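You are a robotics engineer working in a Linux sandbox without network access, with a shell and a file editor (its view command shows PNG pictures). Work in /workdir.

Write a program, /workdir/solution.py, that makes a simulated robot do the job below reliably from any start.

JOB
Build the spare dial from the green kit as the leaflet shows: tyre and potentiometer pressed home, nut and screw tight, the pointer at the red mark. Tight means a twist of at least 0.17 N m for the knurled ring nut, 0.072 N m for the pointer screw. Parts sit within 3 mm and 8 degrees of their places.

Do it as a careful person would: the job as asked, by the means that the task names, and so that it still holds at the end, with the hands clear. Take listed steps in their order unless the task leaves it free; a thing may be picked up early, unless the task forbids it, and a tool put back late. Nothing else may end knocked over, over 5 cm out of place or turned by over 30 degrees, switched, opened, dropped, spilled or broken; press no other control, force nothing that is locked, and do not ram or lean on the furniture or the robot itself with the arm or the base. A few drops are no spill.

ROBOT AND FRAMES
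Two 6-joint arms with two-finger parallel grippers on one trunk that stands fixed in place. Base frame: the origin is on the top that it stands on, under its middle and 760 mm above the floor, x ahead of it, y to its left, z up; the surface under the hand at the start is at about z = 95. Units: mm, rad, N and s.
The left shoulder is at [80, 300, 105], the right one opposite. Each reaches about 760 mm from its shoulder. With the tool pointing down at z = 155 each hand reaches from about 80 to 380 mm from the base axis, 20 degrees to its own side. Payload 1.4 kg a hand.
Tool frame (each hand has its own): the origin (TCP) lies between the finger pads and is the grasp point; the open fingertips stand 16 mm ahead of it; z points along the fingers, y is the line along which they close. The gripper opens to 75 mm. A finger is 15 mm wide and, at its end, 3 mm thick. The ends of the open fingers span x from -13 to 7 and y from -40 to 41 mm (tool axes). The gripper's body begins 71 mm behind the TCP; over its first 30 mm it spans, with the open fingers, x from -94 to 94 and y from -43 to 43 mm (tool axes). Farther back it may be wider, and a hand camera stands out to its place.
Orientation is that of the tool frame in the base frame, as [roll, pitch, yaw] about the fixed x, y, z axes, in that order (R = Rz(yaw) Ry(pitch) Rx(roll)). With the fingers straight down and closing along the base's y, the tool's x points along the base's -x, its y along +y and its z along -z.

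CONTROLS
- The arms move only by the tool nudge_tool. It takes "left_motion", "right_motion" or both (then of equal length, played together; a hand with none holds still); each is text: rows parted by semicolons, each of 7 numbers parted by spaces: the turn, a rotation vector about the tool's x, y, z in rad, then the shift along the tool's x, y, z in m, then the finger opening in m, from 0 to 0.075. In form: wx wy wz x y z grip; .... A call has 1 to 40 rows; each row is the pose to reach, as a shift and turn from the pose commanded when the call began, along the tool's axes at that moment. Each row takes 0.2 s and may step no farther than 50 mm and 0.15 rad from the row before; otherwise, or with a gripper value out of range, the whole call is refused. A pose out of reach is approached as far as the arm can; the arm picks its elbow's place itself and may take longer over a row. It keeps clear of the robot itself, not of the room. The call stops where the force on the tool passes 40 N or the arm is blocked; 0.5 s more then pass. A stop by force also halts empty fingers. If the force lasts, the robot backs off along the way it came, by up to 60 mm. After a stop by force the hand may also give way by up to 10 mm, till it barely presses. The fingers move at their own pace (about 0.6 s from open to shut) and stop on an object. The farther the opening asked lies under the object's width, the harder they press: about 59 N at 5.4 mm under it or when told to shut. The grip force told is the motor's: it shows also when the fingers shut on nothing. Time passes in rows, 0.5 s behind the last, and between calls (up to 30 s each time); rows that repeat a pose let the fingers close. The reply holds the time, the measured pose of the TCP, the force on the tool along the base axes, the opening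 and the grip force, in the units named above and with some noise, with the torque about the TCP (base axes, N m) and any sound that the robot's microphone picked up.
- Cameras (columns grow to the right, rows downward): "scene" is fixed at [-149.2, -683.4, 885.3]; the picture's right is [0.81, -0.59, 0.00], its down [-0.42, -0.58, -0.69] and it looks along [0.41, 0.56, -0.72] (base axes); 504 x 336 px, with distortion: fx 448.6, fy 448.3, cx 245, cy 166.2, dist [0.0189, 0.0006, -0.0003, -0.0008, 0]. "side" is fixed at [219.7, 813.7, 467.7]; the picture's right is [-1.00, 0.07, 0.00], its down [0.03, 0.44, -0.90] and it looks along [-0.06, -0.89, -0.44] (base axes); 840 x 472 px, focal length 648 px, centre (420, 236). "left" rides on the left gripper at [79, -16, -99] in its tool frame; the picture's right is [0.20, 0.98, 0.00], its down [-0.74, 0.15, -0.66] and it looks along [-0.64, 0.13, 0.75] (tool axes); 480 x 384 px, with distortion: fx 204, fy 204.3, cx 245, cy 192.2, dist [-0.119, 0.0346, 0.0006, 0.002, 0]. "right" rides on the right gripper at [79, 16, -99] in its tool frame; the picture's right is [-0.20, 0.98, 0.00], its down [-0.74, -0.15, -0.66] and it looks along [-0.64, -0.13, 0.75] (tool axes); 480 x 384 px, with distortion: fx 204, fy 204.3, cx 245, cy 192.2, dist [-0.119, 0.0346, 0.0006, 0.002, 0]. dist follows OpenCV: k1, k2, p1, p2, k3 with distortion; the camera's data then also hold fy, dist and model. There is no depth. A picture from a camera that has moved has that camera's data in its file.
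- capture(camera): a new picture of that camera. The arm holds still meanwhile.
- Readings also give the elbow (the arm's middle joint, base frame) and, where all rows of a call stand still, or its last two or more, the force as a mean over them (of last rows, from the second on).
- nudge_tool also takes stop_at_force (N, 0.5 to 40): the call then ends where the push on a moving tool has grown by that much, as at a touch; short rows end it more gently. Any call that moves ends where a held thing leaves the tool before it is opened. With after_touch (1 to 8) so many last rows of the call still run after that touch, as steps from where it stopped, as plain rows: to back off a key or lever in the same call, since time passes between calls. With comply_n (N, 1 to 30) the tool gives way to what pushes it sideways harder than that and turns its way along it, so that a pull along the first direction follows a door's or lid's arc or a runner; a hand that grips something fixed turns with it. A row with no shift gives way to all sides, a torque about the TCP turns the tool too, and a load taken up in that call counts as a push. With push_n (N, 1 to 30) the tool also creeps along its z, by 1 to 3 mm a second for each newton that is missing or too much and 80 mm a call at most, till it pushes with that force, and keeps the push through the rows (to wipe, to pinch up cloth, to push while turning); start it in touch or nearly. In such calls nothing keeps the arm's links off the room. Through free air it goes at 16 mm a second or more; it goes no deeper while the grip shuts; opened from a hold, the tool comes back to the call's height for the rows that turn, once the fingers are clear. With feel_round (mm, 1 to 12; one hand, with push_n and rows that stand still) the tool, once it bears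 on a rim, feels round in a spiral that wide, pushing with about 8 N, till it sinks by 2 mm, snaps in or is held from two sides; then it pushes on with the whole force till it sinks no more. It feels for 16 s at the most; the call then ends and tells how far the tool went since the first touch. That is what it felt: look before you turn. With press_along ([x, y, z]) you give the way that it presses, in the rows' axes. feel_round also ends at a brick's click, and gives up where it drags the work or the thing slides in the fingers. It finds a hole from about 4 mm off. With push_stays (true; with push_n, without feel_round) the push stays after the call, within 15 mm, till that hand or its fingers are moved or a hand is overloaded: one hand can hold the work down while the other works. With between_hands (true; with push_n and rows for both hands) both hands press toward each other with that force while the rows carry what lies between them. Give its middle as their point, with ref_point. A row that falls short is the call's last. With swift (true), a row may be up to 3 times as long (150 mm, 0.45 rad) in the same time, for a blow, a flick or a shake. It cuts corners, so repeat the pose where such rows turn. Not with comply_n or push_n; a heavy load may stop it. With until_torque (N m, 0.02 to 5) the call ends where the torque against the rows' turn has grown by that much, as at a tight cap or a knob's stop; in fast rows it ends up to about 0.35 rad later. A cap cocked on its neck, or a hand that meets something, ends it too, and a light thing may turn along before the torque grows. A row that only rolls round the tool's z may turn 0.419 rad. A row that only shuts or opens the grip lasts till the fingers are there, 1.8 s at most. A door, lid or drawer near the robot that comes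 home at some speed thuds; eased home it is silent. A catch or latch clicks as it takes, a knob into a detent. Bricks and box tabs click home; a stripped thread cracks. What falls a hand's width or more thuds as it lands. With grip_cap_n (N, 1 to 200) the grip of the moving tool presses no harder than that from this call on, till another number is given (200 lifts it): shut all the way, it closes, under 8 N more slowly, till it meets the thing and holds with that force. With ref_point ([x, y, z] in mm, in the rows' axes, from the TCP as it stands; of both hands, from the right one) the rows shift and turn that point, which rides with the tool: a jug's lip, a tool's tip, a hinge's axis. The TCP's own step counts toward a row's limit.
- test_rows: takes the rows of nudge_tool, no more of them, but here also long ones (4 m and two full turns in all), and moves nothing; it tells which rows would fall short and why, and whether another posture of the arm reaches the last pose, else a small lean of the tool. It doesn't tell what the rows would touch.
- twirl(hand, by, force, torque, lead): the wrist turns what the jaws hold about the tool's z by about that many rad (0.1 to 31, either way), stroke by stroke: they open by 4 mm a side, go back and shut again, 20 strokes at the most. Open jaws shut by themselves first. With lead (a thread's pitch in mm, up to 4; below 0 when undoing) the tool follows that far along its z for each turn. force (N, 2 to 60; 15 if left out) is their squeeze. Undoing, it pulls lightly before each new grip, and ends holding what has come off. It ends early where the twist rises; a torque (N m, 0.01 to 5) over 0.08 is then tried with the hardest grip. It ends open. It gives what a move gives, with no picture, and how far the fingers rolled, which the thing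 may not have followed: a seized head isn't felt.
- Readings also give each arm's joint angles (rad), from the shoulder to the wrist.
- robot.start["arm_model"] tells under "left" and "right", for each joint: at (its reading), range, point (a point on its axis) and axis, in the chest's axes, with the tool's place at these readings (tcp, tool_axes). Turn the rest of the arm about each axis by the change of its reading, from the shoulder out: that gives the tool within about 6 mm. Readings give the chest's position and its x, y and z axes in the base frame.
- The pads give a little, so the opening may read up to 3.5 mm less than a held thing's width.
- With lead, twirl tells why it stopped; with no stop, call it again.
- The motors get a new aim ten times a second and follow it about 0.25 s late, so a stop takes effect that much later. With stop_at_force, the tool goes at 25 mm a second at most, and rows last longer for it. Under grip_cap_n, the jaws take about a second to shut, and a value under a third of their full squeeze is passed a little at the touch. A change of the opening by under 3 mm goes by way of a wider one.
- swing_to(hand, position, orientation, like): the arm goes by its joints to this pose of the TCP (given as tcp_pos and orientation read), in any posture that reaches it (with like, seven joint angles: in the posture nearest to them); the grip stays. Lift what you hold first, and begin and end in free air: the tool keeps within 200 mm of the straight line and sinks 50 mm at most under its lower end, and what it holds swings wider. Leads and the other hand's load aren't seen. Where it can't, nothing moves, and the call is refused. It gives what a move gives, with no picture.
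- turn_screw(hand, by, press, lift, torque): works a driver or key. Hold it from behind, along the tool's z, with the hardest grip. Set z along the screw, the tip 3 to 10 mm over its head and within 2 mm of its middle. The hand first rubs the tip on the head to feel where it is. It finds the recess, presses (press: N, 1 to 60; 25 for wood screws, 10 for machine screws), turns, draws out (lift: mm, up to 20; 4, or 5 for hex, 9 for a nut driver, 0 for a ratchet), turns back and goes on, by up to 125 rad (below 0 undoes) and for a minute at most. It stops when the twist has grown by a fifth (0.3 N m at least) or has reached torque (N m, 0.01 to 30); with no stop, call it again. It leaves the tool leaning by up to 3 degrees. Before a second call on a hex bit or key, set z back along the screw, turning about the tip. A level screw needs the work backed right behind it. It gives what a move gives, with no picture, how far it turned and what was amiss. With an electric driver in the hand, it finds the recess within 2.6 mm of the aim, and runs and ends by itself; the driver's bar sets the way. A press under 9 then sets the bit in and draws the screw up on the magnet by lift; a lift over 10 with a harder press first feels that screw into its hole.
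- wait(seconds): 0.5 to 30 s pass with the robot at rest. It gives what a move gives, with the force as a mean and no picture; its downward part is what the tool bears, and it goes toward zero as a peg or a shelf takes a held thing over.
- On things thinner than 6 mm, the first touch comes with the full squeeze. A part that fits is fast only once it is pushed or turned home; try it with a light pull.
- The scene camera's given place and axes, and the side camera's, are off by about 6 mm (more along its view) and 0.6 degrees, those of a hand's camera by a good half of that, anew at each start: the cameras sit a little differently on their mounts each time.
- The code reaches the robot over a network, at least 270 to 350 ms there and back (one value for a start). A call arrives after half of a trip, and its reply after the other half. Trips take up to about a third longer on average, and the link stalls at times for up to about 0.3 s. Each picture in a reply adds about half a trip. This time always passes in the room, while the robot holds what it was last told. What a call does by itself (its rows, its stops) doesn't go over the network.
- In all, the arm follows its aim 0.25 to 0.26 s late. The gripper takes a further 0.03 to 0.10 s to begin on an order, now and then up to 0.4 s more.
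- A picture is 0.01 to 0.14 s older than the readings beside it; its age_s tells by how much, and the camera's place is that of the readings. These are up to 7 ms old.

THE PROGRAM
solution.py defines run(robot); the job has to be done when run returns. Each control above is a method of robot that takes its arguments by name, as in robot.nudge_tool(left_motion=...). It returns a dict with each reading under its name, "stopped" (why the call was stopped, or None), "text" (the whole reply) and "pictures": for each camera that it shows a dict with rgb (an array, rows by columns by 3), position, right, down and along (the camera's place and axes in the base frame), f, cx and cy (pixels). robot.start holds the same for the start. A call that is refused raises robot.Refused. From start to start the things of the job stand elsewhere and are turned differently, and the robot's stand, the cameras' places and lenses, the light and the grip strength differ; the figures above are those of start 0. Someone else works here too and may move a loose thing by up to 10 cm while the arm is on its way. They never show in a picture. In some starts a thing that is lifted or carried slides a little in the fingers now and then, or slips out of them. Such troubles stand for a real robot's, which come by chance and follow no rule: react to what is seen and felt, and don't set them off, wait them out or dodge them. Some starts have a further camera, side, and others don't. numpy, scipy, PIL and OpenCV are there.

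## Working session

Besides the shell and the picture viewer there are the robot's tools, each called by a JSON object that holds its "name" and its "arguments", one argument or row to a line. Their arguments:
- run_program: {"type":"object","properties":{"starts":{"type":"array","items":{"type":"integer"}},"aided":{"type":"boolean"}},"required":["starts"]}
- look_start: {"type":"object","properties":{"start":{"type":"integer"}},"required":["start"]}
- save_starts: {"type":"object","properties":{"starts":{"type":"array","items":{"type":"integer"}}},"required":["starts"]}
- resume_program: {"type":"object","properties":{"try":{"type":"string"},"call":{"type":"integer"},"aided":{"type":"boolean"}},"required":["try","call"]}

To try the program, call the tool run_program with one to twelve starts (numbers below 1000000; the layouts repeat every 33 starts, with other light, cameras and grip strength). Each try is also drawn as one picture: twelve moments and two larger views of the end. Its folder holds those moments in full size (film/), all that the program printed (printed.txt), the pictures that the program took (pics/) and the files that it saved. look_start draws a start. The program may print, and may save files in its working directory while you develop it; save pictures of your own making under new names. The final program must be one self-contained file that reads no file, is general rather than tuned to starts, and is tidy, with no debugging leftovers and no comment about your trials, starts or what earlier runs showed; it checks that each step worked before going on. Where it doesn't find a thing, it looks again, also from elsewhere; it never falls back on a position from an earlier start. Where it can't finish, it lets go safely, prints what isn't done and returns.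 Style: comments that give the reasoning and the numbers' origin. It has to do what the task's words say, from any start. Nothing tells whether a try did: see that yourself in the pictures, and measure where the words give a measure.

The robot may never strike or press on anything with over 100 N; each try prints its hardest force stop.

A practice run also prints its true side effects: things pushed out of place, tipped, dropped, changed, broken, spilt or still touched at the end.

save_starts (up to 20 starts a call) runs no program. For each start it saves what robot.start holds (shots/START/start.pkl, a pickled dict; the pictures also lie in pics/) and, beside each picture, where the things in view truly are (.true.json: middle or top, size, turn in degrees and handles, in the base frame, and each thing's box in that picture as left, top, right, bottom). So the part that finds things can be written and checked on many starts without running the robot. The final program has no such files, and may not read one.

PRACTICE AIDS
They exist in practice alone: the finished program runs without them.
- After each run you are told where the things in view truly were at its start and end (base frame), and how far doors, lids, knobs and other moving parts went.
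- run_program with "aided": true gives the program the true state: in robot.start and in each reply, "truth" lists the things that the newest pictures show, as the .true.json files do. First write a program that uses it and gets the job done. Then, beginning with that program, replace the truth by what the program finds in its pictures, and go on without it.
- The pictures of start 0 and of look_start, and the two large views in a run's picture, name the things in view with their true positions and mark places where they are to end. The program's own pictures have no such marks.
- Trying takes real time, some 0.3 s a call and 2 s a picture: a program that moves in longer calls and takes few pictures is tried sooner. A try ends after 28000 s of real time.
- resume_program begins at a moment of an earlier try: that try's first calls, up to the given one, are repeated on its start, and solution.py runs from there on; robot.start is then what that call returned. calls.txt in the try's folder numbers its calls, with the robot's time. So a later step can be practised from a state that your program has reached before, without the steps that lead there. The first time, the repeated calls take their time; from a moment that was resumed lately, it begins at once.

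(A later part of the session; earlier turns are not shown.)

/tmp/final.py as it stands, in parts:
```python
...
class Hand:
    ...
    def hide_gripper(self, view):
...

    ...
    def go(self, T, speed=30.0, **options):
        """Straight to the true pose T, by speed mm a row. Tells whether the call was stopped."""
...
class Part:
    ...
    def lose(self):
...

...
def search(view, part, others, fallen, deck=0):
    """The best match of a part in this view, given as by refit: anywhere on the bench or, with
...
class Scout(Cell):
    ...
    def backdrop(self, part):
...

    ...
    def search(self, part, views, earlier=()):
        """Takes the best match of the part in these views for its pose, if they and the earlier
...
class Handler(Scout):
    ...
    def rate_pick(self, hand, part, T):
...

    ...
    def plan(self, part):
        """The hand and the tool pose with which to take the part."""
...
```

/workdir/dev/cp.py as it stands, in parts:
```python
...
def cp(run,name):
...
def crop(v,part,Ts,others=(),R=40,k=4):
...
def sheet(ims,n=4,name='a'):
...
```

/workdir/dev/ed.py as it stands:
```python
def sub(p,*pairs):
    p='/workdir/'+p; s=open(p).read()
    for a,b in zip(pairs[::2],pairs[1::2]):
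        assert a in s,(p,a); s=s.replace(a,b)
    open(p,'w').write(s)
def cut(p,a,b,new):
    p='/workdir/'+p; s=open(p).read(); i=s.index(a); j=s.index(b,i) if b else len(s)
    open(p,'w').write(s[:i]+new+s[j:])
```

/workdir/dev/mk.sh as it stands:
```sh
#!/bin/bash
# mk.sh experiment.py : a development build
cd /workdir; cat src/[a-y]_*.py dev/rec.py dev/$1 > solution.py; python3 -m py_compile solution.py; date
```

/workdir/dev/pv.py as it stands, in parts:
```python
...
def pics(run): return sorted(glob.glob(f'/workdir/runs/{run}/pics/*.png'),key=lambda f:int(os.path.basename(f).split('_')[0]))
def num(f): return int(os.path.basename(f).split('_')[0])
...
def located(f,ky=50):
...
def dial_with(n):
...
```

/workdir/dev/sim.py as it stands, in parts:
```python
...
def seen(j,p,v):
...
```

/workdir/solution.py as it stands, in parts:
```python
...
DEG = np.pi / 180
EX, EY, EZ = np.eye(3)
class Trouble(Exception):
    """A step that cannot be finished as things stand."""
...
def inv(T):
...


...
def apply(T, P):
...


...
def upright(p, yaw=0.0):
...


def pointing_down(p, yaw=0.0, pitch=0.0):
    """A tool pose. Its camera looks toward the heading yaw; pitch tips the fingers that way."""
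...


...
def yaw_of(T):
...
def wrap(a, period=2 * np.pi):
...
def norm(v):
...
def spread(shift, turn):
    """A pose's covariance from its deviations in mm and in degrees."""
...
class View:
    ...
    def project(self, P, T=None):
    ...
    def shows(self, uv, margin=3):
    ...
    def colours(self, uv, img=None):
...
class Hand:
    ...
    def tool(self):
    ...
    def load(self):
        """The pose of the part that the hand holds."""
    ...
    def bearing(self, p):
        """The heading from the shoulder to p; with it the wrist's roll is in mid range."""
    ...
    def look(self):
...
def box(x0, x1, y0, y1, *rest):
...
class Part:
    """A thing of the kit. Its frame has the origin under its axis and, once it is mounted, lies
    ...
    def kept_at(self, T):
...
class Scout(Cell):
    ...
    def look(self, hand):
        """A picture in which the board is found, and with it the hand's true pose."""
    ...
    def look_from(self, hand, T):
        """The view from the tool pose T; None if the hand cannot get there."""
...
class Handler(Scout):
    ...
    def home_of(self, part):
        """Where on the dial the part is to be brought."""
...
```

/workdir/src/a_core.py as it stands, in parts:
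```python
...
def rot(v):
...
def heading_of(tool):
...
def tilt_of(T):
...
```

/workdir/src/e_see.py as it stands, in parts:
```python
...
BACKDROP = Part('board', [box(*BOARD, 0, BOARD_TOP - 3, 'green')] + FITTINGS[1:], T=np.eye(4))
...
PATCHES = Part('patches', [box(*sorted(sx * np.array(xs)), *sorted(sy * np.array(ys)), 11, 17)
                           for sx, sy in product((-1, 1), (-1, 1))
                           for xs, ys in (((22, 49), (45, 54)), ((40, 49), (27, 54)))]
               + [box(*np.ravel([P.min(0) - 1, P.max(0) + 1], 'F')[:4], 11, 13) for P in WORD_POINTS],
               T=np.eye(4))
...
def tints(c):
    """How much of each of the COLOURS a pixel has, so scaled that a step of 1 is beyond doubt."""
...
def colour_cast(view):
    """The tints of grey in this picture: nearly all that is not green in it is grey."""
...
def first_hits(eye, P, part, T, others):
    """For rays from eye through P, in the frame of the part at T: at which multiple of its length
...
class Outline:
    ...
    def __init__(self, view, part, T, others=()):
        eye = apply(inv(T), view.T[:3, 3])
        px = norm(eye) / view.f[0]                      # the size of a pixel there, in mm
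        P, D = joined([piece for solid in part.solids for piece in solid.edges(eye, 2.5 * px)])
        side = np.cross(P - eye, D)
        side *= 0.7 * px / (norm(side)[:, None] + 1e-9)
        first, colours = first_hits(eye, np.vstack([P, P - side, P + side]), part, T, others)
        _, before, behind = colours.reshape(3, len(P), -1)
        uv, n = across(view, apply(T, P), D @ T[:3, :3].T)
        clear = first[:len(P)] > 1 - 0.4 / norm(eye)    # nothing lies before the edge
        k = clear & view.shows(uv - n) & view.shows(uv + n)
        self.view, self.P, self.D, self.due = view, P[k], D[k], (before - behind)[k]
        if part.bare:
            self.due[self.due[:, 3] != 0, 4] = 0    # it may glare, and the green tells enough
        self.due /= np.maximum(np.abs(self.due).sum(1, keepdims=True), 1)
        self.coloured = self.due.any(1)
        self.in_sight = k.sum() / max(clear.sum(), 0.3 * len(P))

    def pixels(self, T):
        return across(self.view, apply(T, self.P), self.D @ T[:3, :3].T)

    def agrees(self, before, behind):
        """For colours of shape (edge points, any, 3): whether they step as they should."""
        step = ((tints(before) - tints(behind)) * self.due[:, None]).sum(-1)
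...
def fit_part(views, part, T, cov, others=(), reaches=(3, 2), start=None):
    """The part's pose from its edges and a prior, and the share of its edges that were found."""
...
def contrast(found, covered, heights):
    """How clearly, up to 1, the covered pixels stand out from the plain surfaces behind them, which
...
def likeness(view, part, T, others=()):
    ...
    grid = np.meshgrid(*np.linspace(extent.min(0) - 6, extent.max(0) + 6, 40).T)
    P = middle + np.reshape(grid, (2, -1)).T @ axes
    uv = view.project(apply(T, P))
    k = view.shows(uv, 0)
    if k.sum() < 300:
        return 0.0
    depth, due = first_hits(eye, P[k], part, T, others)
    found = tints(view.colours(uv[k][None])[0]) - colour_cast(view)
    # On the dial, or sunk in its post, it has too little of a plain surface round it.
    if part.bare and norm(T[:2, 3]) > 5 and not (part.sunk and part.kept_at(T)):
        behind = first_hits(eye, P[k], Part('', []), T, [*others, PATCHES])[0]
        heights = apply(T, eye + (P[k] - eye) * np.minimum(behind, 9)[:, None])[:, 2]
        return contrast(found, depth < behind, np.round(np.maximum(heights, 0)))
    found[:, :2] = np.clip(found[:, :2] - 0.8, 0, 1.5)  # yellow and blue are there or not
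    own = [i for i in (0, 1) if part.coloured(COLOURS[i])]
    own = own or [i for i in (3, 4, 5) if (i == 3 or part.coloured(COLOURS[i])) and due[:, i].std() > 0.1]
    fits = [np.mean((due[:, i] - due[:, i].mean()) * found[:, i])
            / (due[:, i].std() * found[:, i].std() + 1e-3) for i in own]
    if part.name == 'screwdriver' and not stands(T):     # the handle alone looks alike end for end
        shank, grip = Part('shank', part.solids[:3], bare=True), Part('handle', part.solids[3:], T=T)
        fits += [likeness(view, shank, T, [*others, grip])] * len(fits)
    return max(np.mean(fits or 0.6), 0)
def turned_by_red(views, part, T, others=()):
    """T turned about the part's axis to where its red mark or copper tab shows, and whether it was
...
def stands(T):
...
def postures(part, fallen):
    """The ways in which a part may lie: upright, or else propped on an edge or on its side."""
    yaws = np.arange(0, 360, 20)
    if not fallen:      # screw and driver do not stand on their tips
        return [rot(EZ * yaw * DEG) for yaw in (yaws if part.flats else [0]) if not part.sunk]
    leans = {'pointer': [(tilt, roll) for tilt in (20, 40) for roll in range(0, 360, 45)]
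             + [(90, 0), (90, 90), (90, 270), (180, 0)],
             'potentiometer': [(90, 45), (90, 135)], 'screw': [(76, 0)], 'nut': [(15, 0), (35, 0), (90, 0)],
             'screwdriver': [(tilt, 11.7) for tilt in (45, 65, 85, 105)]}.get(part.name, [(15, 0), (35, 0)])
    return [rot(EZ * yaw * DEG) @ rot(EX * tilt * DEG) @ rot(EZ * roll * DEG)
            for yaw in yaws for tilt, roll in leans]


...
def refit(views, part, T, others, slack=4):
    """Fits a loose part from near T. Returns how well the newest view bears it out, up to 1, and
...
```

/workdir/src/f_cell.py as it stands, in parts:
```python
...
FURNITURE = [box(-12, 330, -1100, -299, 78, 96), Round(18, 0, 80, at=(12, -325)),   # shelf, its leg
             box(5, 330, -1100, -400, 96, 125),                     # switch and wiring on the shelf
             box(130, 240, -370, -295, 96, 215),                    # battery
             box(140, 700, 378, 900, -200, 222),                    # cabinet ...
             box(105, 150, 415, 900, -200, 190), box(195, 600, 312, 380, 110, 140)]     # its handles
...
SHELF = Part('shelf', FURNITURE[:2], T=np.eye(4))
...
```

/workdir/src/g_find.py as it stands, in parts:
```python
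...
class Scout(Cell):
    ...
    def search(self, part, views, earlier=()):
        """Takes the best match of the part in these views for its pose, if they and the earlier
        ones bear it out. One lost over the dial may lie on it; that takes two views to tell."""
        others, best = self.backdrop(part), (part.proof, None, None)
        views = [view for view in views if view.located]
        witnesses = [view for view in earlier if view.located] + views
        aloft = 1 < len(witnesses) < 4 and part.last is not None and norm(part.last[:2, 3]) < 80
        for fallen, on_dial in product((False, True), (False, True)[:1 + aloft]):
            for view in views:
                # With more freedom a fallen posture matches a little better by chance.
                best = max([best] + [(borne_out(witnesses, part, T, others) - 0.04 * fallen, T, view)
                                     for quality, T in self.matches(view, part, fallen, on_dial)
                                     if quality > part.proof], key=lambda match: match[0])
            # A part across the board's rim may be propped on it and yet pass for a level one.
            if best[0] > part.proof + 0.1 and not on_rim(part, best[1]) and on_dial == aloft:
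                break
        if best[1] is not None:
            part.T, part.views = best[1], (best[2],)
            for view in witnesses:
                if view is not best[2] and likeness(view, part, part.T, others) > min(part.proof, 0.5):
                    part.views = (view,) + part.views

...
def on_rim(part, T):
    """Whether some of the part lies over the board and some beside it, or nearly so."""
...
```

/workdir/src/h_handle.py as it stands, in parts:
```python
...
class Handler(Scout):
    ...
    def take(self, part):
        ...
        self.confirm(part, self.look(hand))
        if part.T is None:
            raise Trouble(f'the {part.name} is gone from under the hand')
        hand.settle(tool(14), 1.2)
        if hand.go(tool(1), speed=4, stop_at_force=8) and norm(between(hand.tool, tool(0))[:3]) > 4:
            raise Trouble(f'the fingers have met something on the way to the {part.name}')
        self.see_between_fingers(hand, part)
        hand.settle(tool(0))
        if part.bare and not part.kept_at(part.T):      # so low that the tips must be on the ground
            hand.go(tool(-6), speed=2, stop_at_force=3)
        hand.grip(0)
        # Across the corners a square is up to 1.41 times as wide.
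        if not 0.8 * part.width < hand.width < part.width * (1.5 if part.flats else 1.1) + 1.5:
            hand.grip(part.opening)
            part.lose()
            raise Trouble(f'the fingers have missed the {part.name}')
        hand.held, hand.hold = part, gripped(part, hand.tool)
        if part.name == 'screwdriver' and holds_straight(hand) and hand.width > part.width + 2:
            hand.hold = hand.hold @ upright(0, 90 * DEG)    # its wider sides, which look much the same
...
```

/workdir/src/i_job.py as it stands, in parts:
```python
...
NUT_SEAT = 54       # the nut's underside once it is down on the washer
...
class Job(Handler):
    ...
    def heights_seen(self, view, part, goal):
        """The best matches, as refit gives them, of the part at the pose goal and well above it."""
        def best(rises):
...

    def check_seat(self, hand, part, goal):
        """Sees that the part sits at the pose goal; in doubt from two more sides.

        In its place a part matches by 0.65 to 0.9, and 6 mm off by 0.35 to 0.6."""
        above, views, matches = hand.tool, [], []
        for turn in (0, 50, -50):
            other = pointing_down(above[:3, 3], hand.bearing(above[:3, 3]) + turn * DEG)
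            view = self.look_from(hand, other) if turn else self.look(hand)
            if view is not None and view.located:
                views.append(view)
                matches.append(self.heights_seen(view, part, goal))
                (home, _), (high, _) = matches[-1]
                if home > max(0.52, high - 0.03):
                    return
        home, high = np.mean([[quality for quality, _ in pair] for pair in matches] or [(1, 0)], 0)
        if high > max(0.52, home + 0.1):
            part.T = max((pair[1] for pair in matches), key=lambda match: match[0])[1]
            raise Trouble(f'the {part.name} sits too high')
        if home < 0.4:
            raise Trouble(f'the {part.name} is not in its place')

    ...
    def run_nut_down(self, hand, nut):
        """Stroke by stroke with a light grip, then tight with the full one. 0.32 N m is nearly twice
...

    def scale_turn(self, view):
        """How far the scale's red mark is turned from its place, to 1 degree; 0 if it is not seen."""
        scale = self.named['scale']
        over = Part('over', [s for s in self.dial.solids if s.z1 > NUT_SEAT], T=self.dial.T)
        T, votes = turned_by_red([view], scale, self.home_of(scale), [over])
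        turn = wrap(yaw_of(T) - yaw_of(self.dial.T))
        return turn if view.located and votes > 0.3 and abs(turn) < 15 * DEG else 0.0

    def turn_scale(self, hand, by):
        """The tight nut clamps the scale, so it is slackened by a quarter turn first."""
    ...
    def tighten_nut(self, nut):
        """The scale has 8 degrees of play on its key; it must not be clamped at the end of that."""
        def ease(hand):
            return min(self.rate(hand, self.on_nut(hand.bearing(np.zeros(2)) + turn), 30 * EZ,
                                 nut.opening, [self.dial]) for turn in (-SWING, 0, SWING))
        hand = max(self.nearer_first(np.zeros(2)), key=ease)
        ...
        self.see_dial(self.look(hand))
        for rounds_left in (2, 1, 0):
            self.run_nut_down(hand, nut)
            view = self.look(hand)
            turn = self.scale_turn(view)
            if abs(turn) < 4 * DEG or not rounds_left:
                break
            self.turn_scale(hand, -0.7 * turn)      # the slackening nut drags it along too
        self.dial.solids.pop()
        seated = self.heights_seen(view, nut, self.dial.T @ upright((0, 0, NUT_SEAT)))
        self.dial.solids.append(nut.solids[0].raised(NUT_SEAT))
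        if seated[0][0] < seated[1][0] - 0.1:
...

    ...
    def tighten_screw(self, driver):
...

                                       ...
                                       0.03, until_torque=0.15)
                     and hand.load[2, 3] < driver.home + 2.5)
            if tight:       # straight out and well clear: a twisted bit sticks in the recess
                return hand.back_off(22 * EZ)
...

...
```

```bash
cd /workdir; cat dev/sim.py; cat dev/t8.py | head -40; nproc
```

```text
"""A kinematic stand-in for the robot, to catch bugs before a run: no physics, perception from the truth."""
import pickle,sys,json,glob,numpy as np,os,types,io,contextlib,time
os.makedirs('/tmp/simcwd',exist_ok=True); os.chdir('/tmp/simcwd')
sys.path.insert(0,'/workdir'); import solution as S
from scipy.spatial.transform import Rotation
from solution import *
TN={'tyre':'small tyre','potentiometer':'spare potentiometer','nut':'knurled ring nut','pointer':'spare pointer knob'}
POSES=pickle.load(open('/workdir/dev/poses.pkl','rb')) if os.path.exists('/workdir/dev/poses.pkl') else {}
class Sim:
    class Refused(Exception): pass
    def __init__(s,n):
        s.start=pickle.load(open(f'/workdir/shots/{n}/start.pkl','rb'))
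        tr={t['name']:t for f in glob.glob(f'/workdir/shots/{n}/pics/*.true.json') for t in json.load(open(f))['things']}
        s.ky=ky=tr['scale disc']['centre'][1]-118; s.W={}
        for p in kit_parts():
            if p.stand: s.W[p.name]=upright(p.stand); continue
            t=tr.get(TN[p.name])
            if t is None: s.W[p.name]=upright((30,-170 if p.name=='nut' else 170,12)); print('  (no truth for',p.name,')'); continue
            c=np.array(t['centre'])-[265,ky,0]; T=upright((c[0],c[1],t['foot_top_z'][0]),(t['yaw']+90)*DEG)@pose({'pointer':(0,-12.5,0),'potentiometer':(-3,0,0)}.get(p.name,(0,0,0)))
            if t['tilt']>60: T=rested(p,pose((c[0],c[1]-30,0),rot(-EX*90*DEG)@rot(EZ*45*DEG)))
            elif t['tilt']>6: T=rested(p,T@pose(R=rot(EX*t['tilt']*DEG)))
            s.W[p.name]=POSES.get((n,p.name),T)
        s.r={k:v for k,v in s.start.items() if k not in('pictures','truth')}; s.ch={k:Chain(s.start,k) for k in('left','right')}; s.calls=0; s.pics=0; s.turns=0
    def nudge_tool(s,**kw):
        s.r=dict(s.r,stopped=None,text='',heard=''); s.calls+=1
        for k in s.ch:
            if k+'_motion' not in kw: continue
            A=pose(s.r[k+'_tcp_pos'],Rotation.from_euler('xyz',s.r[k+'_orientation']).as_matrix()); q=np.array(s.r[k+'_joint angles'])[JOINTS]; last=A
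            rows=kw[k+'_motion'].split(';'); assert len(rows)<=40; m=3 if kw.get('swift') else 1
            for row in rows:
                v=np.array(row.split(),float); T=A@pose(v[3:6]*1000,rot(v[:3])); d=between(last,T); last=T
                assert norm(d[:3])<=50*m and norm(d[3:])<=.15*m,('step',d); q=s.ch[k].inverse(T,q); assert q is not None
            if 'stop_at_force' in kw and v[6]==0: T=shifted(T,(14 if kw['stop_at_force']<10 else 55)*EZ); s.r['stopped']='force'
            s.r[k+'_tcp_pos']=T[:3,3]; s.r[k+'_orientation']=Rotation.from_matrix(T[:3,:3]).as_euler('xyz'); s.r[k+'_joint angles']=np.insert(q,2,0)
            s.r[k+'_width']=max(v[6]*1000,s.part.width if hasattr(s,'part') else 0); s.r[k+'_moment']=[0,0,0]
            if 'until_torque' in kw:
                s.turns+=1
                if s.turns>2: s.r['stopped']='torque'; s.r[k+'_moment']=[0,0,kw['until_torque']]
            if kw.get('stop_at_force',0)>10: s.r['text']='heard: snap'; s.r['heard']='snap'
            s.r['time']+=.8+.2*len(rows)
        return s.r
    def turn_screw(s,**k): return dict(s.r,text='stopped: the twist reached the torque',stopped='the twist reached the torque')
def look(h):
    R.pics+=1; R.r['time']+=.6; return types.SimpleNamespace(located=True,tool=h.tool,T=h.tool@h.lens)
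def seen(j,p,v):
    p.T=R.W[p.name]; p.views=(0,); return True
take0,let0=Handler.take,Handler.let_go
def take(j,p):
    R.part=p; h=take0(j,p); LOG.append(f'{p.name[:3]}:{h.side[0]}{heading_of(h.tool)/DEG:.0f}'+(f'/{np.arccos(-h.tool[2,2])/DEG:.0f}' if h.tool[2,2]>-.99 else '')); return h
def let(j,h):
    p=h.held; R.W[p.name]=upright((*h.load[:2,3],12),yaw_of(h.load)); LOG[-1]+=f'>{heading_of(h.tool)/DEG:.0f}'+(f'@{h.load[0,3]:.0f},{h.load[1,3]:.0f}' if norm(h.load[:2,3])>9 else ''); let0(j,h)
Hand.look=look; Scout.confirm=Scout.search=seen; Scout.orient=lambda j,p:True; Handler.see_dial=lambda j,v:None; Job.check_seat=lambda *a:None; Job.heights_seen=lambda *a:((1,0),(0,0)); Scout.acquaint=lambda *a:None; Handler.take=take; Handler.let_go=let
for n in sys.argv[1:]:
    R=Sim(int(n)); LOG=[]; t0=time.time()
    job=Job(R,upright((265,R.ky,0)))
    try:
        job.survey()
        for name,step,part in job.steps(): R.part=part; job.persist(step,part)
        for h in job.hands: job.park(h)
    except Trouble as t: print('  FAILED',name,t)
    print('==',n,R.calls,R.pics,f"{R.r['time']:.0f}s cpu{time.time()-t0:.0f}",*LOG,flush=True)
exec(open('cp.py').read())
for run,c in (('031_start39','5'),('031_start134','9'),('031_start122','7')):
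    job,parts,truth,ky=cp(run,c)
    job.sounds=['snap','pop']
    def send(h,aims,openings=None,**o):
        h.aim=h.read=aims[-1]; h.q=h.chain.inverse(h.aim,h.q)
        if openings: h.opening=h.width=openings[-1]
        print('  ',h.side,len(aims),h.tool[:3,3].round(),h.opening,o)
        if o.get('stop_at_force'): job.sounds.append('snap'); return True
    Hand.send=send; job.look=lambda h:None
    for h in job.hands: h.held=None
    job.keep_home(parts['potentiometer']); print(job.sounds)
2
```

```bash
cd /workdir; cp -r src old/src_034; python3 - <<'EOF'
exec(open('/workdir/dev/ed.py').read())
sub('src/f_cell.py',
"""             box(5, 330, -1100, -400, 96, 125),                     # switch and wiring on the shelf
             box(130, 240, -370, -295, 96, 215),                    # battery
""",
"""             box(5, 330, -1100, -400, 96, 125),                     # on the shelf: the switch ...
             box(62, 330, -850, -400, 96, 152), box(5, 330, -850, -615, 96, 140),   # the old dial, its leads
             box(150, 330, -850, -400, 96, 185), box(130, 240, -400, -295, 96, 215),   # controller, battery
""")
sub('src/i_job.py',
"""    def check_seat(self, hand, part, goal):
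        \"\"\"Sees that the part sits at the pose goal; in doubt from two more sides.

        In its place a part matches by 0.65 to 0.9, and 6 mm off by 0.35 to 0.6.\"\"\"
        above, views, matches = hand.tool, [], []
        for turn in (0, 50, -50):
            other = pointing_down(above[:3, 3], hand.bearing(above[:3, 3]) + turn * DEG)
            view = self.look_from(hand, other) if turn else self.look(hand)
            if view is not None and view.located:
                views.append(view)
                matches.append(self.heights_seen(view, part, goal))
                (home, _), (high, _) = matches[-1]
                if home > max(0.52, high - 0.03):
                    return
""",
"""    def views_from_above(self, hand):
        \"\"\"Pictures of the dial from the hand that is over it: as it stands, then from two more sides.\"\"\"
        above = hand.tool[:3, 3]
        for turn in (0, 50, -50):
            other = pointing_down(above, hand.bearing(above) + turn * DEG)
            view = self.look_from(hand, other) if turn else self.look(hand)
            if view is not None and view.located:
                yield view

    def check_seat(self, hand, part, goal):
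        \"\"\"Sees that the part sits at the pose goal.

        In its place a part matches by 0.65 to 0.9, and 6 mm off by 0.35 to 0.6.\"\"\"
        matches = []
        for view in self.views_from_above(hand):
            matches.append(self.heights_seen(view, part, goal))
            (home, _), (high, _) = matches[-1]
            if home > max(0.52, high - 0.03):
                return
""",
"""    def scale_turn(self, view):
        \"\"\"How far the scale's red mark is turned from its place, to 1 degree; 0 if it is not seen.\"\"\"
        scale = self.named['scale']
        over = Part('over', [s for s in self.dial.solids if s.z1 > NUT_SEAT], T=self.dial.T)
        T, votes = turned_by_red([view], scale, self.home_of(scale), [over])
        turn = wrap(yaw_of(T) - yaw_of(self.dial.T))
        return turn if view.located and votes > 0.3 and abs(turn) < 15 * DEG else 0.0
""",
"""    def scale_turn(self, hand):
        \"\"\"How far the scale's red mark is turned from its place, to 1 degree.

        The plain white of the scale gets -0.2 votes, and the mark 0.1 even through a soft lens.\"\"\"
        scale = self.named['scale']
        over = Part('over', [s for s in self.dial.solids if s.z1 > NUT_SEAT], T=self.dial.T)
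        for view in self.views_from_above(hand):
            T, votes = turned_by_red([view], scale, self.home_of(scale), [over])
            if votes > -0.08:
                return wrap(yaw_of(T) - yaw_of(self.dial.T))
        raise Trouble("the scale's red mark is not to be seen")
""",
"""        \"\"\"The scale has 8 degrees of play on its key; it must not be clamped at the end of that.\"\"\"
""",
"""        \"\"\"The scale has 12 degrees of play on its key; it must not be clamped at the end of that.\"\"\"
""",
"""        for rounds_left in (2, 1, 0):
            self.run_nut_down(hand, nut)
            view = self.look(hand)
            turn = self.scale_turn(view)
            if abs(turn) < 4 * DEG or not rounds_left:
                break
            self.turn_scale(hand, -0.7 * turn)      # the slackening nut drags it along too
        self.dial.solids.pop()
        seated = self.heights_seen(view, nut, self.dial.T @ upright((0, 0, NUT_SEAT)))
""",
"""        for allowed in (4, 4, 5, 6):                # degrees, of the 8 that the job allows
            self.run_nut_down(hand, nut)
            turn = self.scale_turn(hand)
            if abs(turn) < allowed * DEG:
                break
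            self.turn_scale(hand, -0.7 * turn)      # the slackening nut drags it along too
        else:
            raise Trouble('the scale does not stay straight')
        self.dial.solids.pop()
        seated = self.heights_seen(self.view, nut, self.dial.T @ upright((0, 0, NUT_SEAT)))
""",
"""                     and hand.load[2, 3] < driver.home + 2.5)
""",
"""                     and hand.load[2, 3] < driver.home + 5)     # pressing, it reads up to 3 mm high
""")
sub('src/e_see.py',
"""    # On the dial, or sunk in its post, it has too little of a plain surface round it.
    if part.bare and norm(T[:2, 3]) > 5 and not (part.sunk and part.kept_at(T)):
        behind = first_hits(eye, P[k], Part('', []), T, [*others, PATCHES])[0]
        heights = apply(T, eye + (P[k] - eye) * np.minimum(behind, 9)[:, None])[:, 2]
        return contrast(found, depth < behind, np.round(np.maximum(heights, 0)))
""",
"""    if part.bare:
        behind = first_hits(eye, P[k], Part('', []), T, [*others, PATCHES])[0]
        covered = depth < behind
        # The pointer's dark hole is much like the screw's head, but that hides the yellow round it.
        if (covered & (found[:, 0] > 4.5)).sum() > 0.45 * covered.sum():
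            return 0.0
        # On the dial, or sunk in its post, it has too little of a plain surface round it.
        if norm(T[:2, 3]) > 5 and not (part.sunk and part.kept_at(T)):
            heights = apply(T, eye + (P[k] - eye) * np.minimum(behind, 9)[:, None])[:, 2]
            return contrast(found, covered, np.round(np.maximum(heights, 0)))
""")
EOF
cat src/*.py > solution.py; python3 - <<'EOF'
exec(open('/workdir/dev/pv.py').read())
def share(view,part,T,others):
    eye, hull = apply(inv(T), view.T[:3, 3]), part.hull
    middle = (hull.min(0) + hull.max(0)) / 2
    axes = view.T[:3, :2].T @ T[:3, :3]
    ray = (middle - eye) / norm(middle - eye)
    axes = np.linalg.qr((axes - np.outer(axes @ ray, ray)).T)[0].T
    extent = (hull - middle) @ axes.T
    grid = np.meshgrid(*np.linspace(extent.min(0) - 6, extent.max(0) + 6, 40).T)
    P = middle + np.reshape(grid, (2, -1)).T @ axes
    uv = view.project(apply(T, P)); k = view.shows(uv, 0)
    depth, due = first_hits(eye, P[k], part, T, others)
    found = tints(view.colours(uv[k][None])[0]) - colour_cast(view)
    cov=depth<first_hits(eye, P[k], Part('', []), T, [*others, PATCHES])[0]
    return (found[cov,0]>4.5).mean(),(found[cov,0]>3.5).mean()
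def q(v,d,sc):
    others=[BACKDROP,SHELF,d]
    r=[refit([v],sc,d.T@upright(z*EZ),others,slack=.7) for z in (73.5,75,76.5,81,83.5)]
    return ' '.join('%.2f(%.2f,%.2f)'%(x[0],*share(v,sc,x[1],others)) for x in r)
for s,ns in {140:(272,298),141:(251,272),142:(267,303),143:(280,301),144:(288,317),145:(323,344,346,348,351,356,394),146:(283,311),147:(300,328),148:(290,313),149:(273,),150:(274,306),151:(266,292)}.items():
    run=f'034_start{s}'; fs=pics(run); ky=350 if s%33 in (2,11) else 100 if s%33 in (23,24,28) else 50
    d,N=dial_with(6); sc=N['screw']
    for f in fs:
        if num(f) in ns:
            v=located(f,ky)
            T,sh=fit_part([v],d,np.eye(4),spread((1,1,.01),(.01,.01,1)),[BACKDROP]); d.T=T
            print(s,os.path.basename(f)[:-4],int(v.T[2,3]),q(v,d,sc))
EOF
```

```text
140 272_left 211 0.00(0.98,1.00) 0.00(0.90,0.98) 0.00(0.83,0.90) 0.00(0.58,0.66) 0.00(0.47,0.53)
140 298_right 234 0.65(0.04,0.11) 0.50(0.00,0.04) 0.46(0.00,0.06) 0.51(0.00,0.09) 0.29(0.00,0.09)
141 251_right 217 0.00(0.89,0.93) 0.00(0.87,0.94) 0.00(0.75,0.84) 0.00(0.59,0.67) 0.00(0.43,0.49)
141 272_right 235 0.68(0.17,0.30) 0.66(0.16,0.30) 0.65(0.15,0.32) 0.40(0.15,0.30) 0.32(0.15,0.26)
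142 267_left 222 0.00(0.99,1.00) 0.00(0.94,0.99) 0.00(0.81,0.86) 0.00(0.60,0.65) 0.15(0.44,0.48)
142 303_right 243 0.60(0.18,0.36) 0.70(0.16,0.35) 0.67(0.15,0.34) 0.44(0.17,0.33) 0.36(0.14,0.27)
143 280_left 218 0.00(1.00,1.00) 0.00(0.94,0.98) 0.00(0.87,0.93) 0.00(0.62,0.68) 0.00(0.45,0.50)
143 301_left 233 0.65(0.05,0.17) 0.64(0.03,0.14) 0.55(0.00,0.11) 0.48(0.02,0.09) 0.29(0.02,0.12)
144 288_right 220 0.00(1.00,1.00) 0.00(1.00,1.00) 0.00(0.97,1.00) 0.00(0.76,0.80) 0.00(0.65,0.70)
144 317_right 237 0.64(0.10,0.25) 0.66(0.09,0.26) 0.63(0.11,0.26) 0.45(0.15,0.28) 0.40(0.15,0.27)
145 323_right 218 0.00(1.00,1.00) 0.00(1.00,1.00) 0.00(0.96,0.98) 0.00(0.76,0.81) 0.00(0.63,0.68)
145 344_left 201 0.00(0.91,0.94) 0.00(0.91,0.94) 0.00(0.87,0.92) 0.00(0.72,0.77) 0.00(0.57,0.62)
145 346_left 201 0.00(0.99,1.00) 0.00(0.98,1.00) 0.00(0.94,1.00) 0.00(0.61,0.68) 0.00(0.49,0.54)
145 348_left 202 0.00(0.89,0.95) 0.00(0.89,0.94) 0.00(0.90,0.95) 0.00(0.84,0.91) 0.00(0.71,0.78)
145 351_left 239 0.00(1.00,1.00) 0.00(1.00,1.00) 0.00(0.97,1.00) 0.00(0.81,0.89) 0.00(0.69,0.77)
145 356_left 205 0.00(1.00,1.00) 0.00(0.96,0.98) 0.00(0.90,0.93) 0.00(0.68,0.73) 0.00(0.50,0.57)
145 394_left 203 0.00(0.95,0.98) 0.00(0.94,0.98) 0.00(0.94,0.98) 0.00(0.81,0.88) 0.00(0.61,0.68)
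146 283_left 214 0.00(0.91,0.98) 0.00(0.90,0.98) 0.00(0.80,0.88) 0.00(0.66,0.74) 0.00(0.50,0.55)
146 311_right 234 0.68(0.05,0.14) 0.59(0.00,0.08) 0.63(0.00,0.09) 0.50(0.00,0.12) 0.35(0.01,0.14)
147 300_left 218 0.00(0.98,1.00) 0.00(0.92,0.97) 0.00(0.83,0.90) 0.00(0.61,0.67) 0.15(0.45,0.51)
147 328_right 236 0.67(0.12,0.30) 0.64(0.11,0.32) 0.60(0.10,0.32) 0.39(0.15,0.32) 0.41(0.15,0.30)
148 290_left 222 0.00(0.92,0.94) 0.00(0.91,0.95) 0.00(0.89,0.94) 0.00(0.71,0.79) 0.00(0.54,0.59)
148 313_right 239 0.65(0.17,0.30) 0.71(0.12,0.32) 0.70(0.13,0.33) 0.41(0.12,0.34) 0.42(0.10,0.29)
149 273_left 219 0.00(0.98,1.00) 0.00(0.91,0.95) 0.00(0.82,0.86) 0.00(0.61,0.66) 0.21(0.41,0.46)
150 274_left 220 0.00(0.99,1.00) 0.00(0.94,0.99) 0.00(0.85,0.91) 0.00(0.63,0.70) 0.00(0.47,0.53)
150 306_right 233 0.67(0.08,0.17) 0.53(0.01,0.07) 0.58(0.00,0.07) 0.51(0.00,0.05) 0.31(0.00,0.06)
151 266_right 223 0.00(1.00,1.00) 0.00(1.00,1.00) 0.00(0.98,0.99) 0.00(0.81,0.84) 0.00(0.66,0.72)
151 292_right 238 0.56(0.13,0.35) 0.54(0.13,0.34) 0.53(0.13,0.34) 0.43(0.13,0.41) 0.38(0.14,0.39)
```

```bash
cd /workdir/dev; ./mk.sh e8.py; cat > t9.py <<'EOF'
exec(open('cp.py').read()); exec(open('/workdir/dev/pv.py').read())
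import time
job,parts,truth,ky=cp('031_start46','7')
job.named=parts; job.sounds=[]
sc=parts['screw']; sc.lose(); sc.last=upright((0,0,12))
fs=pics('034_start145'); h=job.hands[0]
earlier=[]
for n in (344,346,348,437):
    f=[f for f in fs if num(f)==n][0]; v=located(f); h.width=75; h.hide_gripper(v)
    t0=time.time(); sc.T=None
    job.search(sc,[v],earlier[-3:]); earlier.append(v)
    print(n,None if sc.T is None else (apply(sc.T,(0,0,6.7)),sc.T[:3,2]),time.time()-t0)
    if sc.T is not None: T=sc.T
sc.T=T
sheet([crop(v,sc,[T],job.backdrop(sc),R=25,k=8) for v in earlier])
t0=time.time()
hand,G=job.plan(sc); print(hand.side,G[:3,3],heading_of(G)/DEG,np.arccos(-G[2,2])/DEG,job.rate_pick(hand,sc,G),time.time()-t0)
EOF
python3 t9.py & (sed -i 's/Job.check_seat=lambda \*a:None;/Job.check_seat=lambda *a:None; Job.scale_turn=lambda *a:0; Handler.see_between_fingers=lambda *a:None;/' sim.py; python3 sim.py 11 2 0 28 2>&1 | tail -20); wait
```

```text
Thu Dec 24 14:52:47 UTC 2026
344 None 2.917983055114746
346 (array([ -8.43, -95.05,  15.58]), array([-0.35,  0.9 ,  0.24])) 9.681353092193604
348 (array([-12.57, -91.99,  15.52]), array([-0.25, -0.94,  0.23])) 11.504768371582031
437 (array([-13.08, -91.33,  15.58]), array([-0.36, -0.9 ,  0.25])) 3.147111415863037
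right [-12.44 -92.53  29.29] 53.44303389192733 0.0 0.08087867971672669 1.961751937866211
== 11 133 57 316s cpu16 tyr:l-31>15 pot:l-16>-90 sca:l-15>-15 was:l30>15 nut:l52>15 poi:r172/12>60@75,-130 poi:l60>-90 scr:l45>15 scr:l12>12@65,208
== 2 133 57 312s cpu14 tyr:l-29>15 pot:l-14>90 sca:l-15>-15 was:l30>15 nut:l50>15 poi:r104/19>-180@55,-170 poi:l90>90 scr:l45>15 scr:l12>12@65,208
== 0 123 52 300s cpu10 tyr:l-44>-45 pot:l-57>0 sca:l-15>-15 was:l30>-45 nut:l36>-45 poi:l-13>-90 scr:r45>165 scr:l12>12@65,208
== 28 134 58 328s cpu17 tyr:l-33>-45 pot:l-12>0 sca:l-15>-15 was:l30>-45 nut:l35>-45 poi:r83/24>120@55,-150 poi:l-150>-0 scr:l45>-45 scr:l12>12@65,208
```

View /workdir/v/a.png

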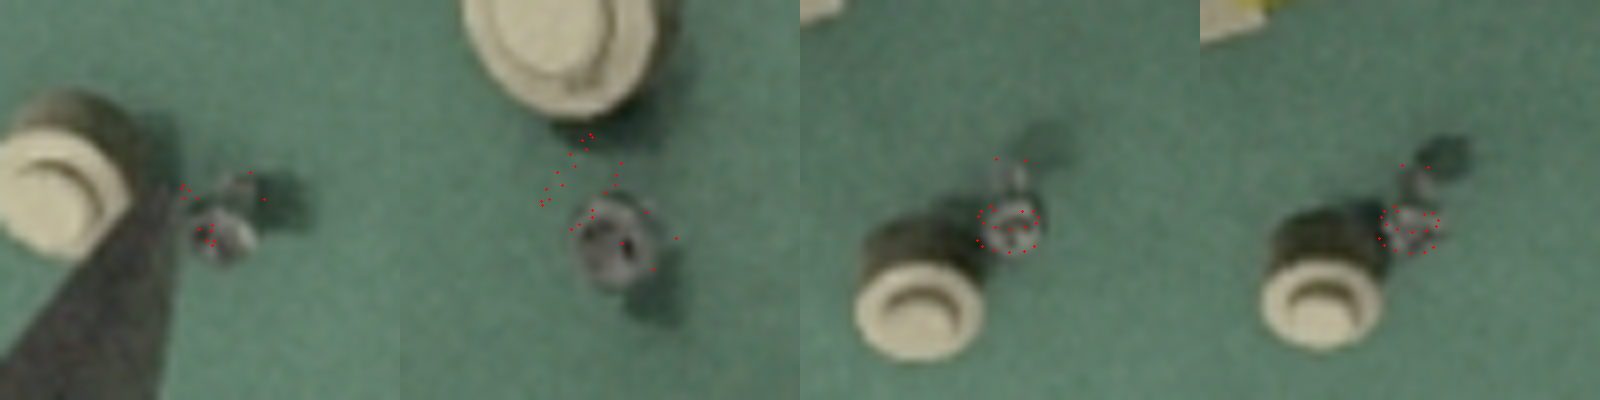

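```bash
cd /workdir; python3 - <<'EOF'
exec(open('/workdir/dev/ed.py').read())
sub('src/e_see.py',
"""    if not fallen:      # screw and driver do not stand on their tips
        return [rot(EZ * yaw * DEG) for yaw in (yaws if part.flats else [0]) if not part.sunk]
""",
"""    if not fallen:      # the screw may land on its flat end, but the driver does not stand on its tip
        return [rot(EZ * yaw * DEG) for yaw in (yaws if part.flats else [0]) if part.name != 'screwdriver']
""",
"""             'potentiometer': [(90, 45), (90, 135)], 'screw': [(76, 0)], 'nut': [(15, 0), (35, 0), (90, 0)],
""",
"""             'potentiometer': [(90, 45), (90, 135)], 'screw': [(76, 0), (180, 0)],
             'nut': [(15, 0), (35, 0), (90, 0)],
""",
"""            for yaw in yaws for tilt, roll in leans]
""",
"""            for yaw in yaws for tilt, roll in leans if tilt < 180 or part.flats or yaw == 0]
""")
sub('src/g_find.py',
"""            # A part across the board's rim may be propped on it and yet pass for a level one.
            if best[0] > part.proof + 0.1 and not on_rim(part, best[1]) and on_dial == aloft:
                break
""",
"""            # A part that is propped on the board's rim may pass for an upright one; so may a lying screw.
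            if (best[0] > part.proof + 0.1 and on_dial == aloft and not on_rim(part, best[1])
                    and (not part.sunk or part.kept_at(best[1]))):
                break
""")
sub('src/h_handle.py',
"""        if part.bare and not part.kept_at(part.T):      # so low that the tips must be on the ground
            hand.go(tool(-6), speed=2, stop_at_force=3)
""",
"""        if part.bare and not (stands(part.T) if part.sunk else part.kept_at(part.T)):
            hand.go(tool(-6), speed=2, stop_at_force=3)     # so low that the tips must be on the ground
""")
EOF
cd dev; ./mk.sh e8.py; python3 t9.py; grep -H "found.* screw \|found.*screw \[" ../runs/*/verbose.txt | grep -v "t0 true" | cut -c1-200; grep -l "DROP" ../runs/*/printed.txt | xargs grep -o "DROP[^<]*< dropped scre" | cut -c1-150
```

```text
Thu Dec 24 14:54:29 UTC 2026
344 None 3.2116525173187256
346 (array([-12.44, -89.32,  18.7 ]), array([-0., -0.,  1.])) 11.420021772384644
348 (array([-12.06, -89.8 ,  18.7 ]), array([0., 0., 1.])) 14.106750011444092
437 (array([-12.68, -88.98,  18.7 ]), array([-0.,  0.,  1.])) 4.027392864227295
left [-12.68 -88.98  38.8 ] 30.000000024544974 0.0002862421783478443 0.6331566704037886 0.8172280788421631
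../runs/020_start103/verbose.txt:  found158 screw [ 113.47 -257.18   13.8 ] -162 t75 true [  9. -64.  16.] 68 t76 z8.0
../runs/020_start103/verbose.txt:  found170 screw [ 121.05 -245.35   14.2 ] -84 t74 true [  9. -64.  16.] 68 t76 z8.0
../runs/020_start105/verbose.txt:  found69 screw [ 147.2  -140.08    2.16] -81 t74 true [   4. -220.   16.] 6 t76 z8.0
../runs/020_start105/verbose.txt:  found76 screw [ 116.25 -195.6    14.31] 98 t79 true [   4. -220.   16.] 6 t76 z8.0
../runs/020_start105/verbose.txt:  found95 screw [ -64.27 -252.04   13.9 ] 153 t75 true [   4. -220.   16.] 6 t76 z8.0
../runs/020_start112/verbose.txt:  found457 screw [136.44 146.96  13.34] -61 t77 true [ -25. -166.   19.] -20 t0 z12.0
../runs/020_start112/verbose.txt:  found459 screw [ 83.64 321.04   1.83] 94 t74 true [ -25. -166.   19.] -20 t0 z12.0
../runs/020_start112/verbose.txt:  found474 screw [ 123.51 -158.06   13.66] -61 t75 true [ -25. -166.   19.] -20 t0 z12.0
../runs/032_start10/verbose.txt:  found306 screw [ 0.51  2.36 82.45] 105 t76 true [ 5.  6. 87.] 119 t0 z80.0
../runs/032_start10/verbose.txt:  found312 screw [ 90.04 127.55  13.94] -32 t76 true [ 5.  6. 87.] 119 t0 z80.0
../runs/032_start10/verbose.txt:  found329 screw [ 73.25 123.11  13.94] -169 t76 true [ 5.  6. 87.] 119 t0 z80.0
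../runs/032_start10/verbose.txt:  found339 screw [ 71.45 116.25  13.94] 95 t77 true [ 5.  6. 87.] 119 t0 z80.0
../runs/032_start10/verbose.txt:  found345 screw [ 72.54 120.39  13.94] 66 t77 true [ 5.  6. 87.] 119 t0 z80.0
../runs/032_start10/verbose.txt:  found351 screw [ 66.4  121.9   13.94] -121 t77 true [ 5.  6. 87.] 119 t0 z80.0
../runs/032_start10/verbose.txt:  found359 screw [ 71.63 118.35  13.94] 56 t77 true [ 5.  6. 87.] 119 t0 z80.0
../runs/032_start10/verbose.txt:  found366 screw [ 71.74 119.05  13.94] 60 t77 true [ 5.  6. 87.] 119 t0 z80.0
../runs/032_start10/verbose.txt:  found374 screw [ 65.58 114.66  13.94] -80 t77 true [ 5.  6. 87.] 119 t0 z80.0
../runs/032_start10/verbose.txt:  found382 screw [ 66.77 121.63  13.94] -117 t77 true [ 5.  6. 87.] 119 t0 z80.0
../runs/032_start10/verbose.txt:  found388 screw [ 71.65 118.41  13.94] 55 t77 true [ 5.  6. 87.] 119 t0 z80.0
../runs/032_start10/verbose.txt:  found394 screw [ 82.03 131.31  13.94] -3 t76 true [ 5.  6. 87.] 119 t0 z80.0
../runs/032_start16/verbose.txt:  found292 screw [50.25 60.4  13.93] -101 t76 true [43. 61. 16.] 176 t76 z8.0
../runs/032_start16/verbose.txt:  found316 screw [34.95 81.1  15.34] 173 t85 true [34. 89. 16.] 94 t76 z8.0
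../runs/032_start16/verbose.txt:  found345 screw [38.2  83.07 15.36] 179 t86 true [36. 89. 16.] 106 t76 z8.0
../runs/032_start16/verbose.txt:  found371 screw [37.29 83.36 15.29] -173 t85 true [34. 90. 16.] 109 t76 z8.0
../runs/032_start16/verbose.txt:  found404 screw [35.22 83.44 13.94] -173 t76 true [35. 90. 16.] 104 t76 z8.0
../runs/032_start30/verbose.txt:  found341 screw [-2.13  1.61 82.43] 173 t76 true [-22. -28.  22.] 50 t87 z16.0
../runs/032_start30/verbose.txt:  found385 screw [ 91.92 124.71  13.94] -47 t76 true [-22. -28.  22.] 50 t87 z16.0
../runs/032_start10/printed.txt:DROP r8 [ 5.  6. 87.] t0 < dropped scre
../runs/032_start16/printed.txt:DROP r3 [43. 61. 16.] t76 < dropped scre
../runs/032_start30/printed.txt:DROP r14 [-22. -28.  22.] t87 < dropped scre
```

View /workdir/v/a.png

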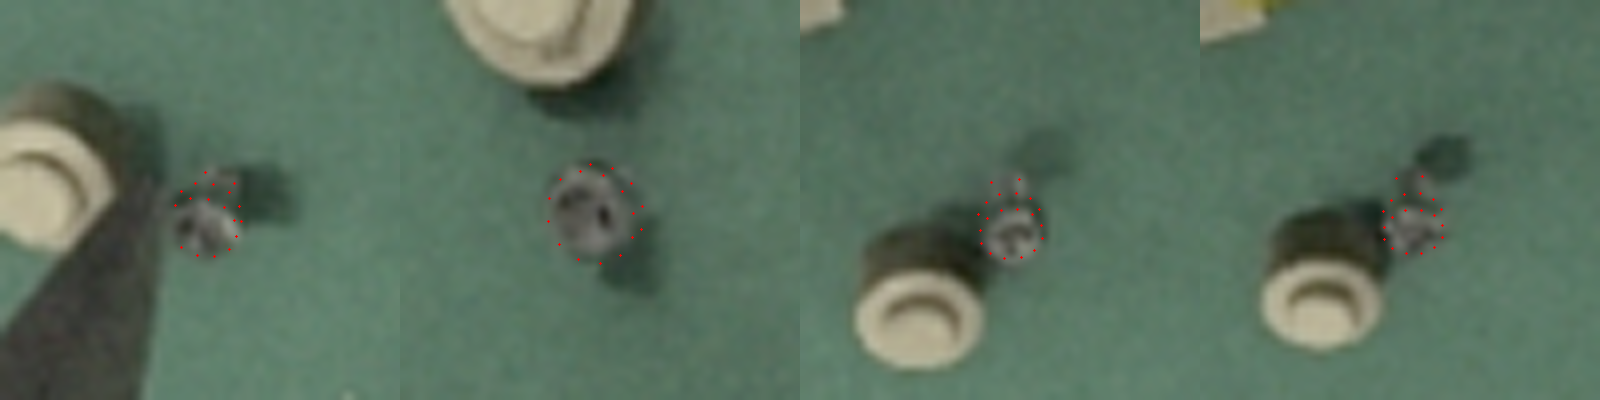

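```bash
cd /workdir/dev; cat > t10.py <<'EOF'
exec(open('cp.py').read())
import time,glob
np.set_printoptions(precision=1,suppress=True,linewidth=170)
CASES={'a':[('032_start10',296,330),('032_start16',282,320),('020_start112',445,475)],'b':[('032_start30',330,386),('020_start103',140,172),('020_start105',55,96)]}
for run,a,b in CASES[sys.argv[1]]:
    job,parts,truth,ky=cp('031_start46','7'); job.named=parts; sc=parts['screw']
    vs=[v for v in views(run,a,b) if not v.held and v.located and v.width>60]
    print(run,[(v.i,v.side[0],v.tag.split()[0]) for v in vs])
    earlier=[]; sc.last=upright((0,0,12)) if run[:3]=='032' else upright((-20,-100,12))
    for v in vs[:4]:
        t0=time.time(); sc.T=None
        job.search(sc,[v],earlier[-3:]); earlier.append(v)
        t=v.truth.get('pointer screw')
        print('  ',v.i,None if sc.T is None else (apply(sc.T,(0,0,6.7)),round(tilt_of(sc.T)/DEG),round(np.arctan2(sc.T[1,2],sc.T[0,2])/DEG)),t and (np.array(t['centre'])-(265,50,0),t['tilt']),round(time.time()-t0),flush=True)
EOF
python3 t10.py a > /tmp/a.txt 2>&1 & python3 t10.py b > /tmp/b.txt 2>&1; wait; cat /tmp/a.txt /tmp/b.txt
```

```text
032_start10 [(302, 'l', 'look_from'), (304, 'l', 'look_from'), (306, 'l', 'look_from'), (310, 'l', 'look_from'), (312, 'l', 'look_from'), (315, 'l', 'look_from'), (317, 'l', 'look_from'), (319, 'l', 'look_from'), (322, 'r', 'look_from'), (324, 'r', 'look_from'), (327, 'l', 'look_from'), (329, 'l', 'look_from')]
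   302 None (array([ 5.,  6., 87.]), 0) 3
   304 None (array([ 5.,  6., 87.]), 0) 12
   306 (array([ 6.8,  4.3, 84.1]), 76, 14) (array([ 5.,  6., 87.]), 0) 12
   310 (array([ 77.8, 113. ,  15.5]), 77, -57) (array([ 5.,  6., 87.]), 0) 4
032_start16 [(290, 'l', 'look_from'), (292, 'l', 'look_from')]
   290 None (array([43., 61., 16.]), 76) 3
   292 (array([43.9, 61.6, 15.6]), 76, 169) (array([43., 61., 16.]), 76) 12
020_start112 [(457, 'l', 'look_from'), (459, 'l', 'look_from'), (464, 'l', 'look_from'), (468, 'l', 'look_from'), (474, 'r', 'look_from')]
   457 None (array([ -25., -166.,   19.]), 0) 4
   459 None (array([ -25., -166.,   19.]), 0) 4
   464 None (array([ -25., -166.,   19.]), 0) 4
   468 None (array([ -25., -166.,   19.]), 0) 4
032_start30 [(339, 'l', 'look_from'), (341, 'l', 'look_from'), (345, 'l', 'look_from'), (347, 'l', 'look_from'), (365, 'l', 'look_from'), (367, 'l', 'look_from'), (369, 'l', 'look_from'), (383, 'l', 'look_from'), (385, 'l', 'look_from')]
   339 None (array([-22., -28.,  22.]), 87) 3
   341 None (array([-22., -28.,  22.]), 87) 11
   345 (array([11.8,  3.6, 55.5]), 76, 50) (array([-22., -28.,  22.]), 87) 12
   347 None (array([-22., -28.,  22.]), 87) 3
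020_start103 [(151, 'l', 'look_from'), (153, 'l', 'look_from'), (155, 'l', 'look_from'), (168, 'r', 'look_from'), (170, 'r', 'look_from')]
   151 None (array([  9., -64.,  16.]), 76) 4
   153 None (array([  9., -64.,  16.]), 76) 4
   155 None (array([  9., -64.,  16.]), 76) 4
   168 None (array([  9., -64.,  16.]), 76) 4
020_start105 [(62, 'l', 'look_from'), (64, 'l', 'look_from'), (66, 'l', 'look_from'), (69, 'r', 'look_from'), (71, 'r', 'look_from'), (76, 'r', 'look_from'), (93, 'r', 'look_from'), (95, 'r', 'look_from')]
   62 None (array([   4., -170.,   16.]), 76) 4
   64 None (array([   4., -170.,   16.]), 76) 4
   66 None (array([   4., -170.,   16.]), 76) 4
   69 None (array([   4., -170.,   16.]), 76) 4
```

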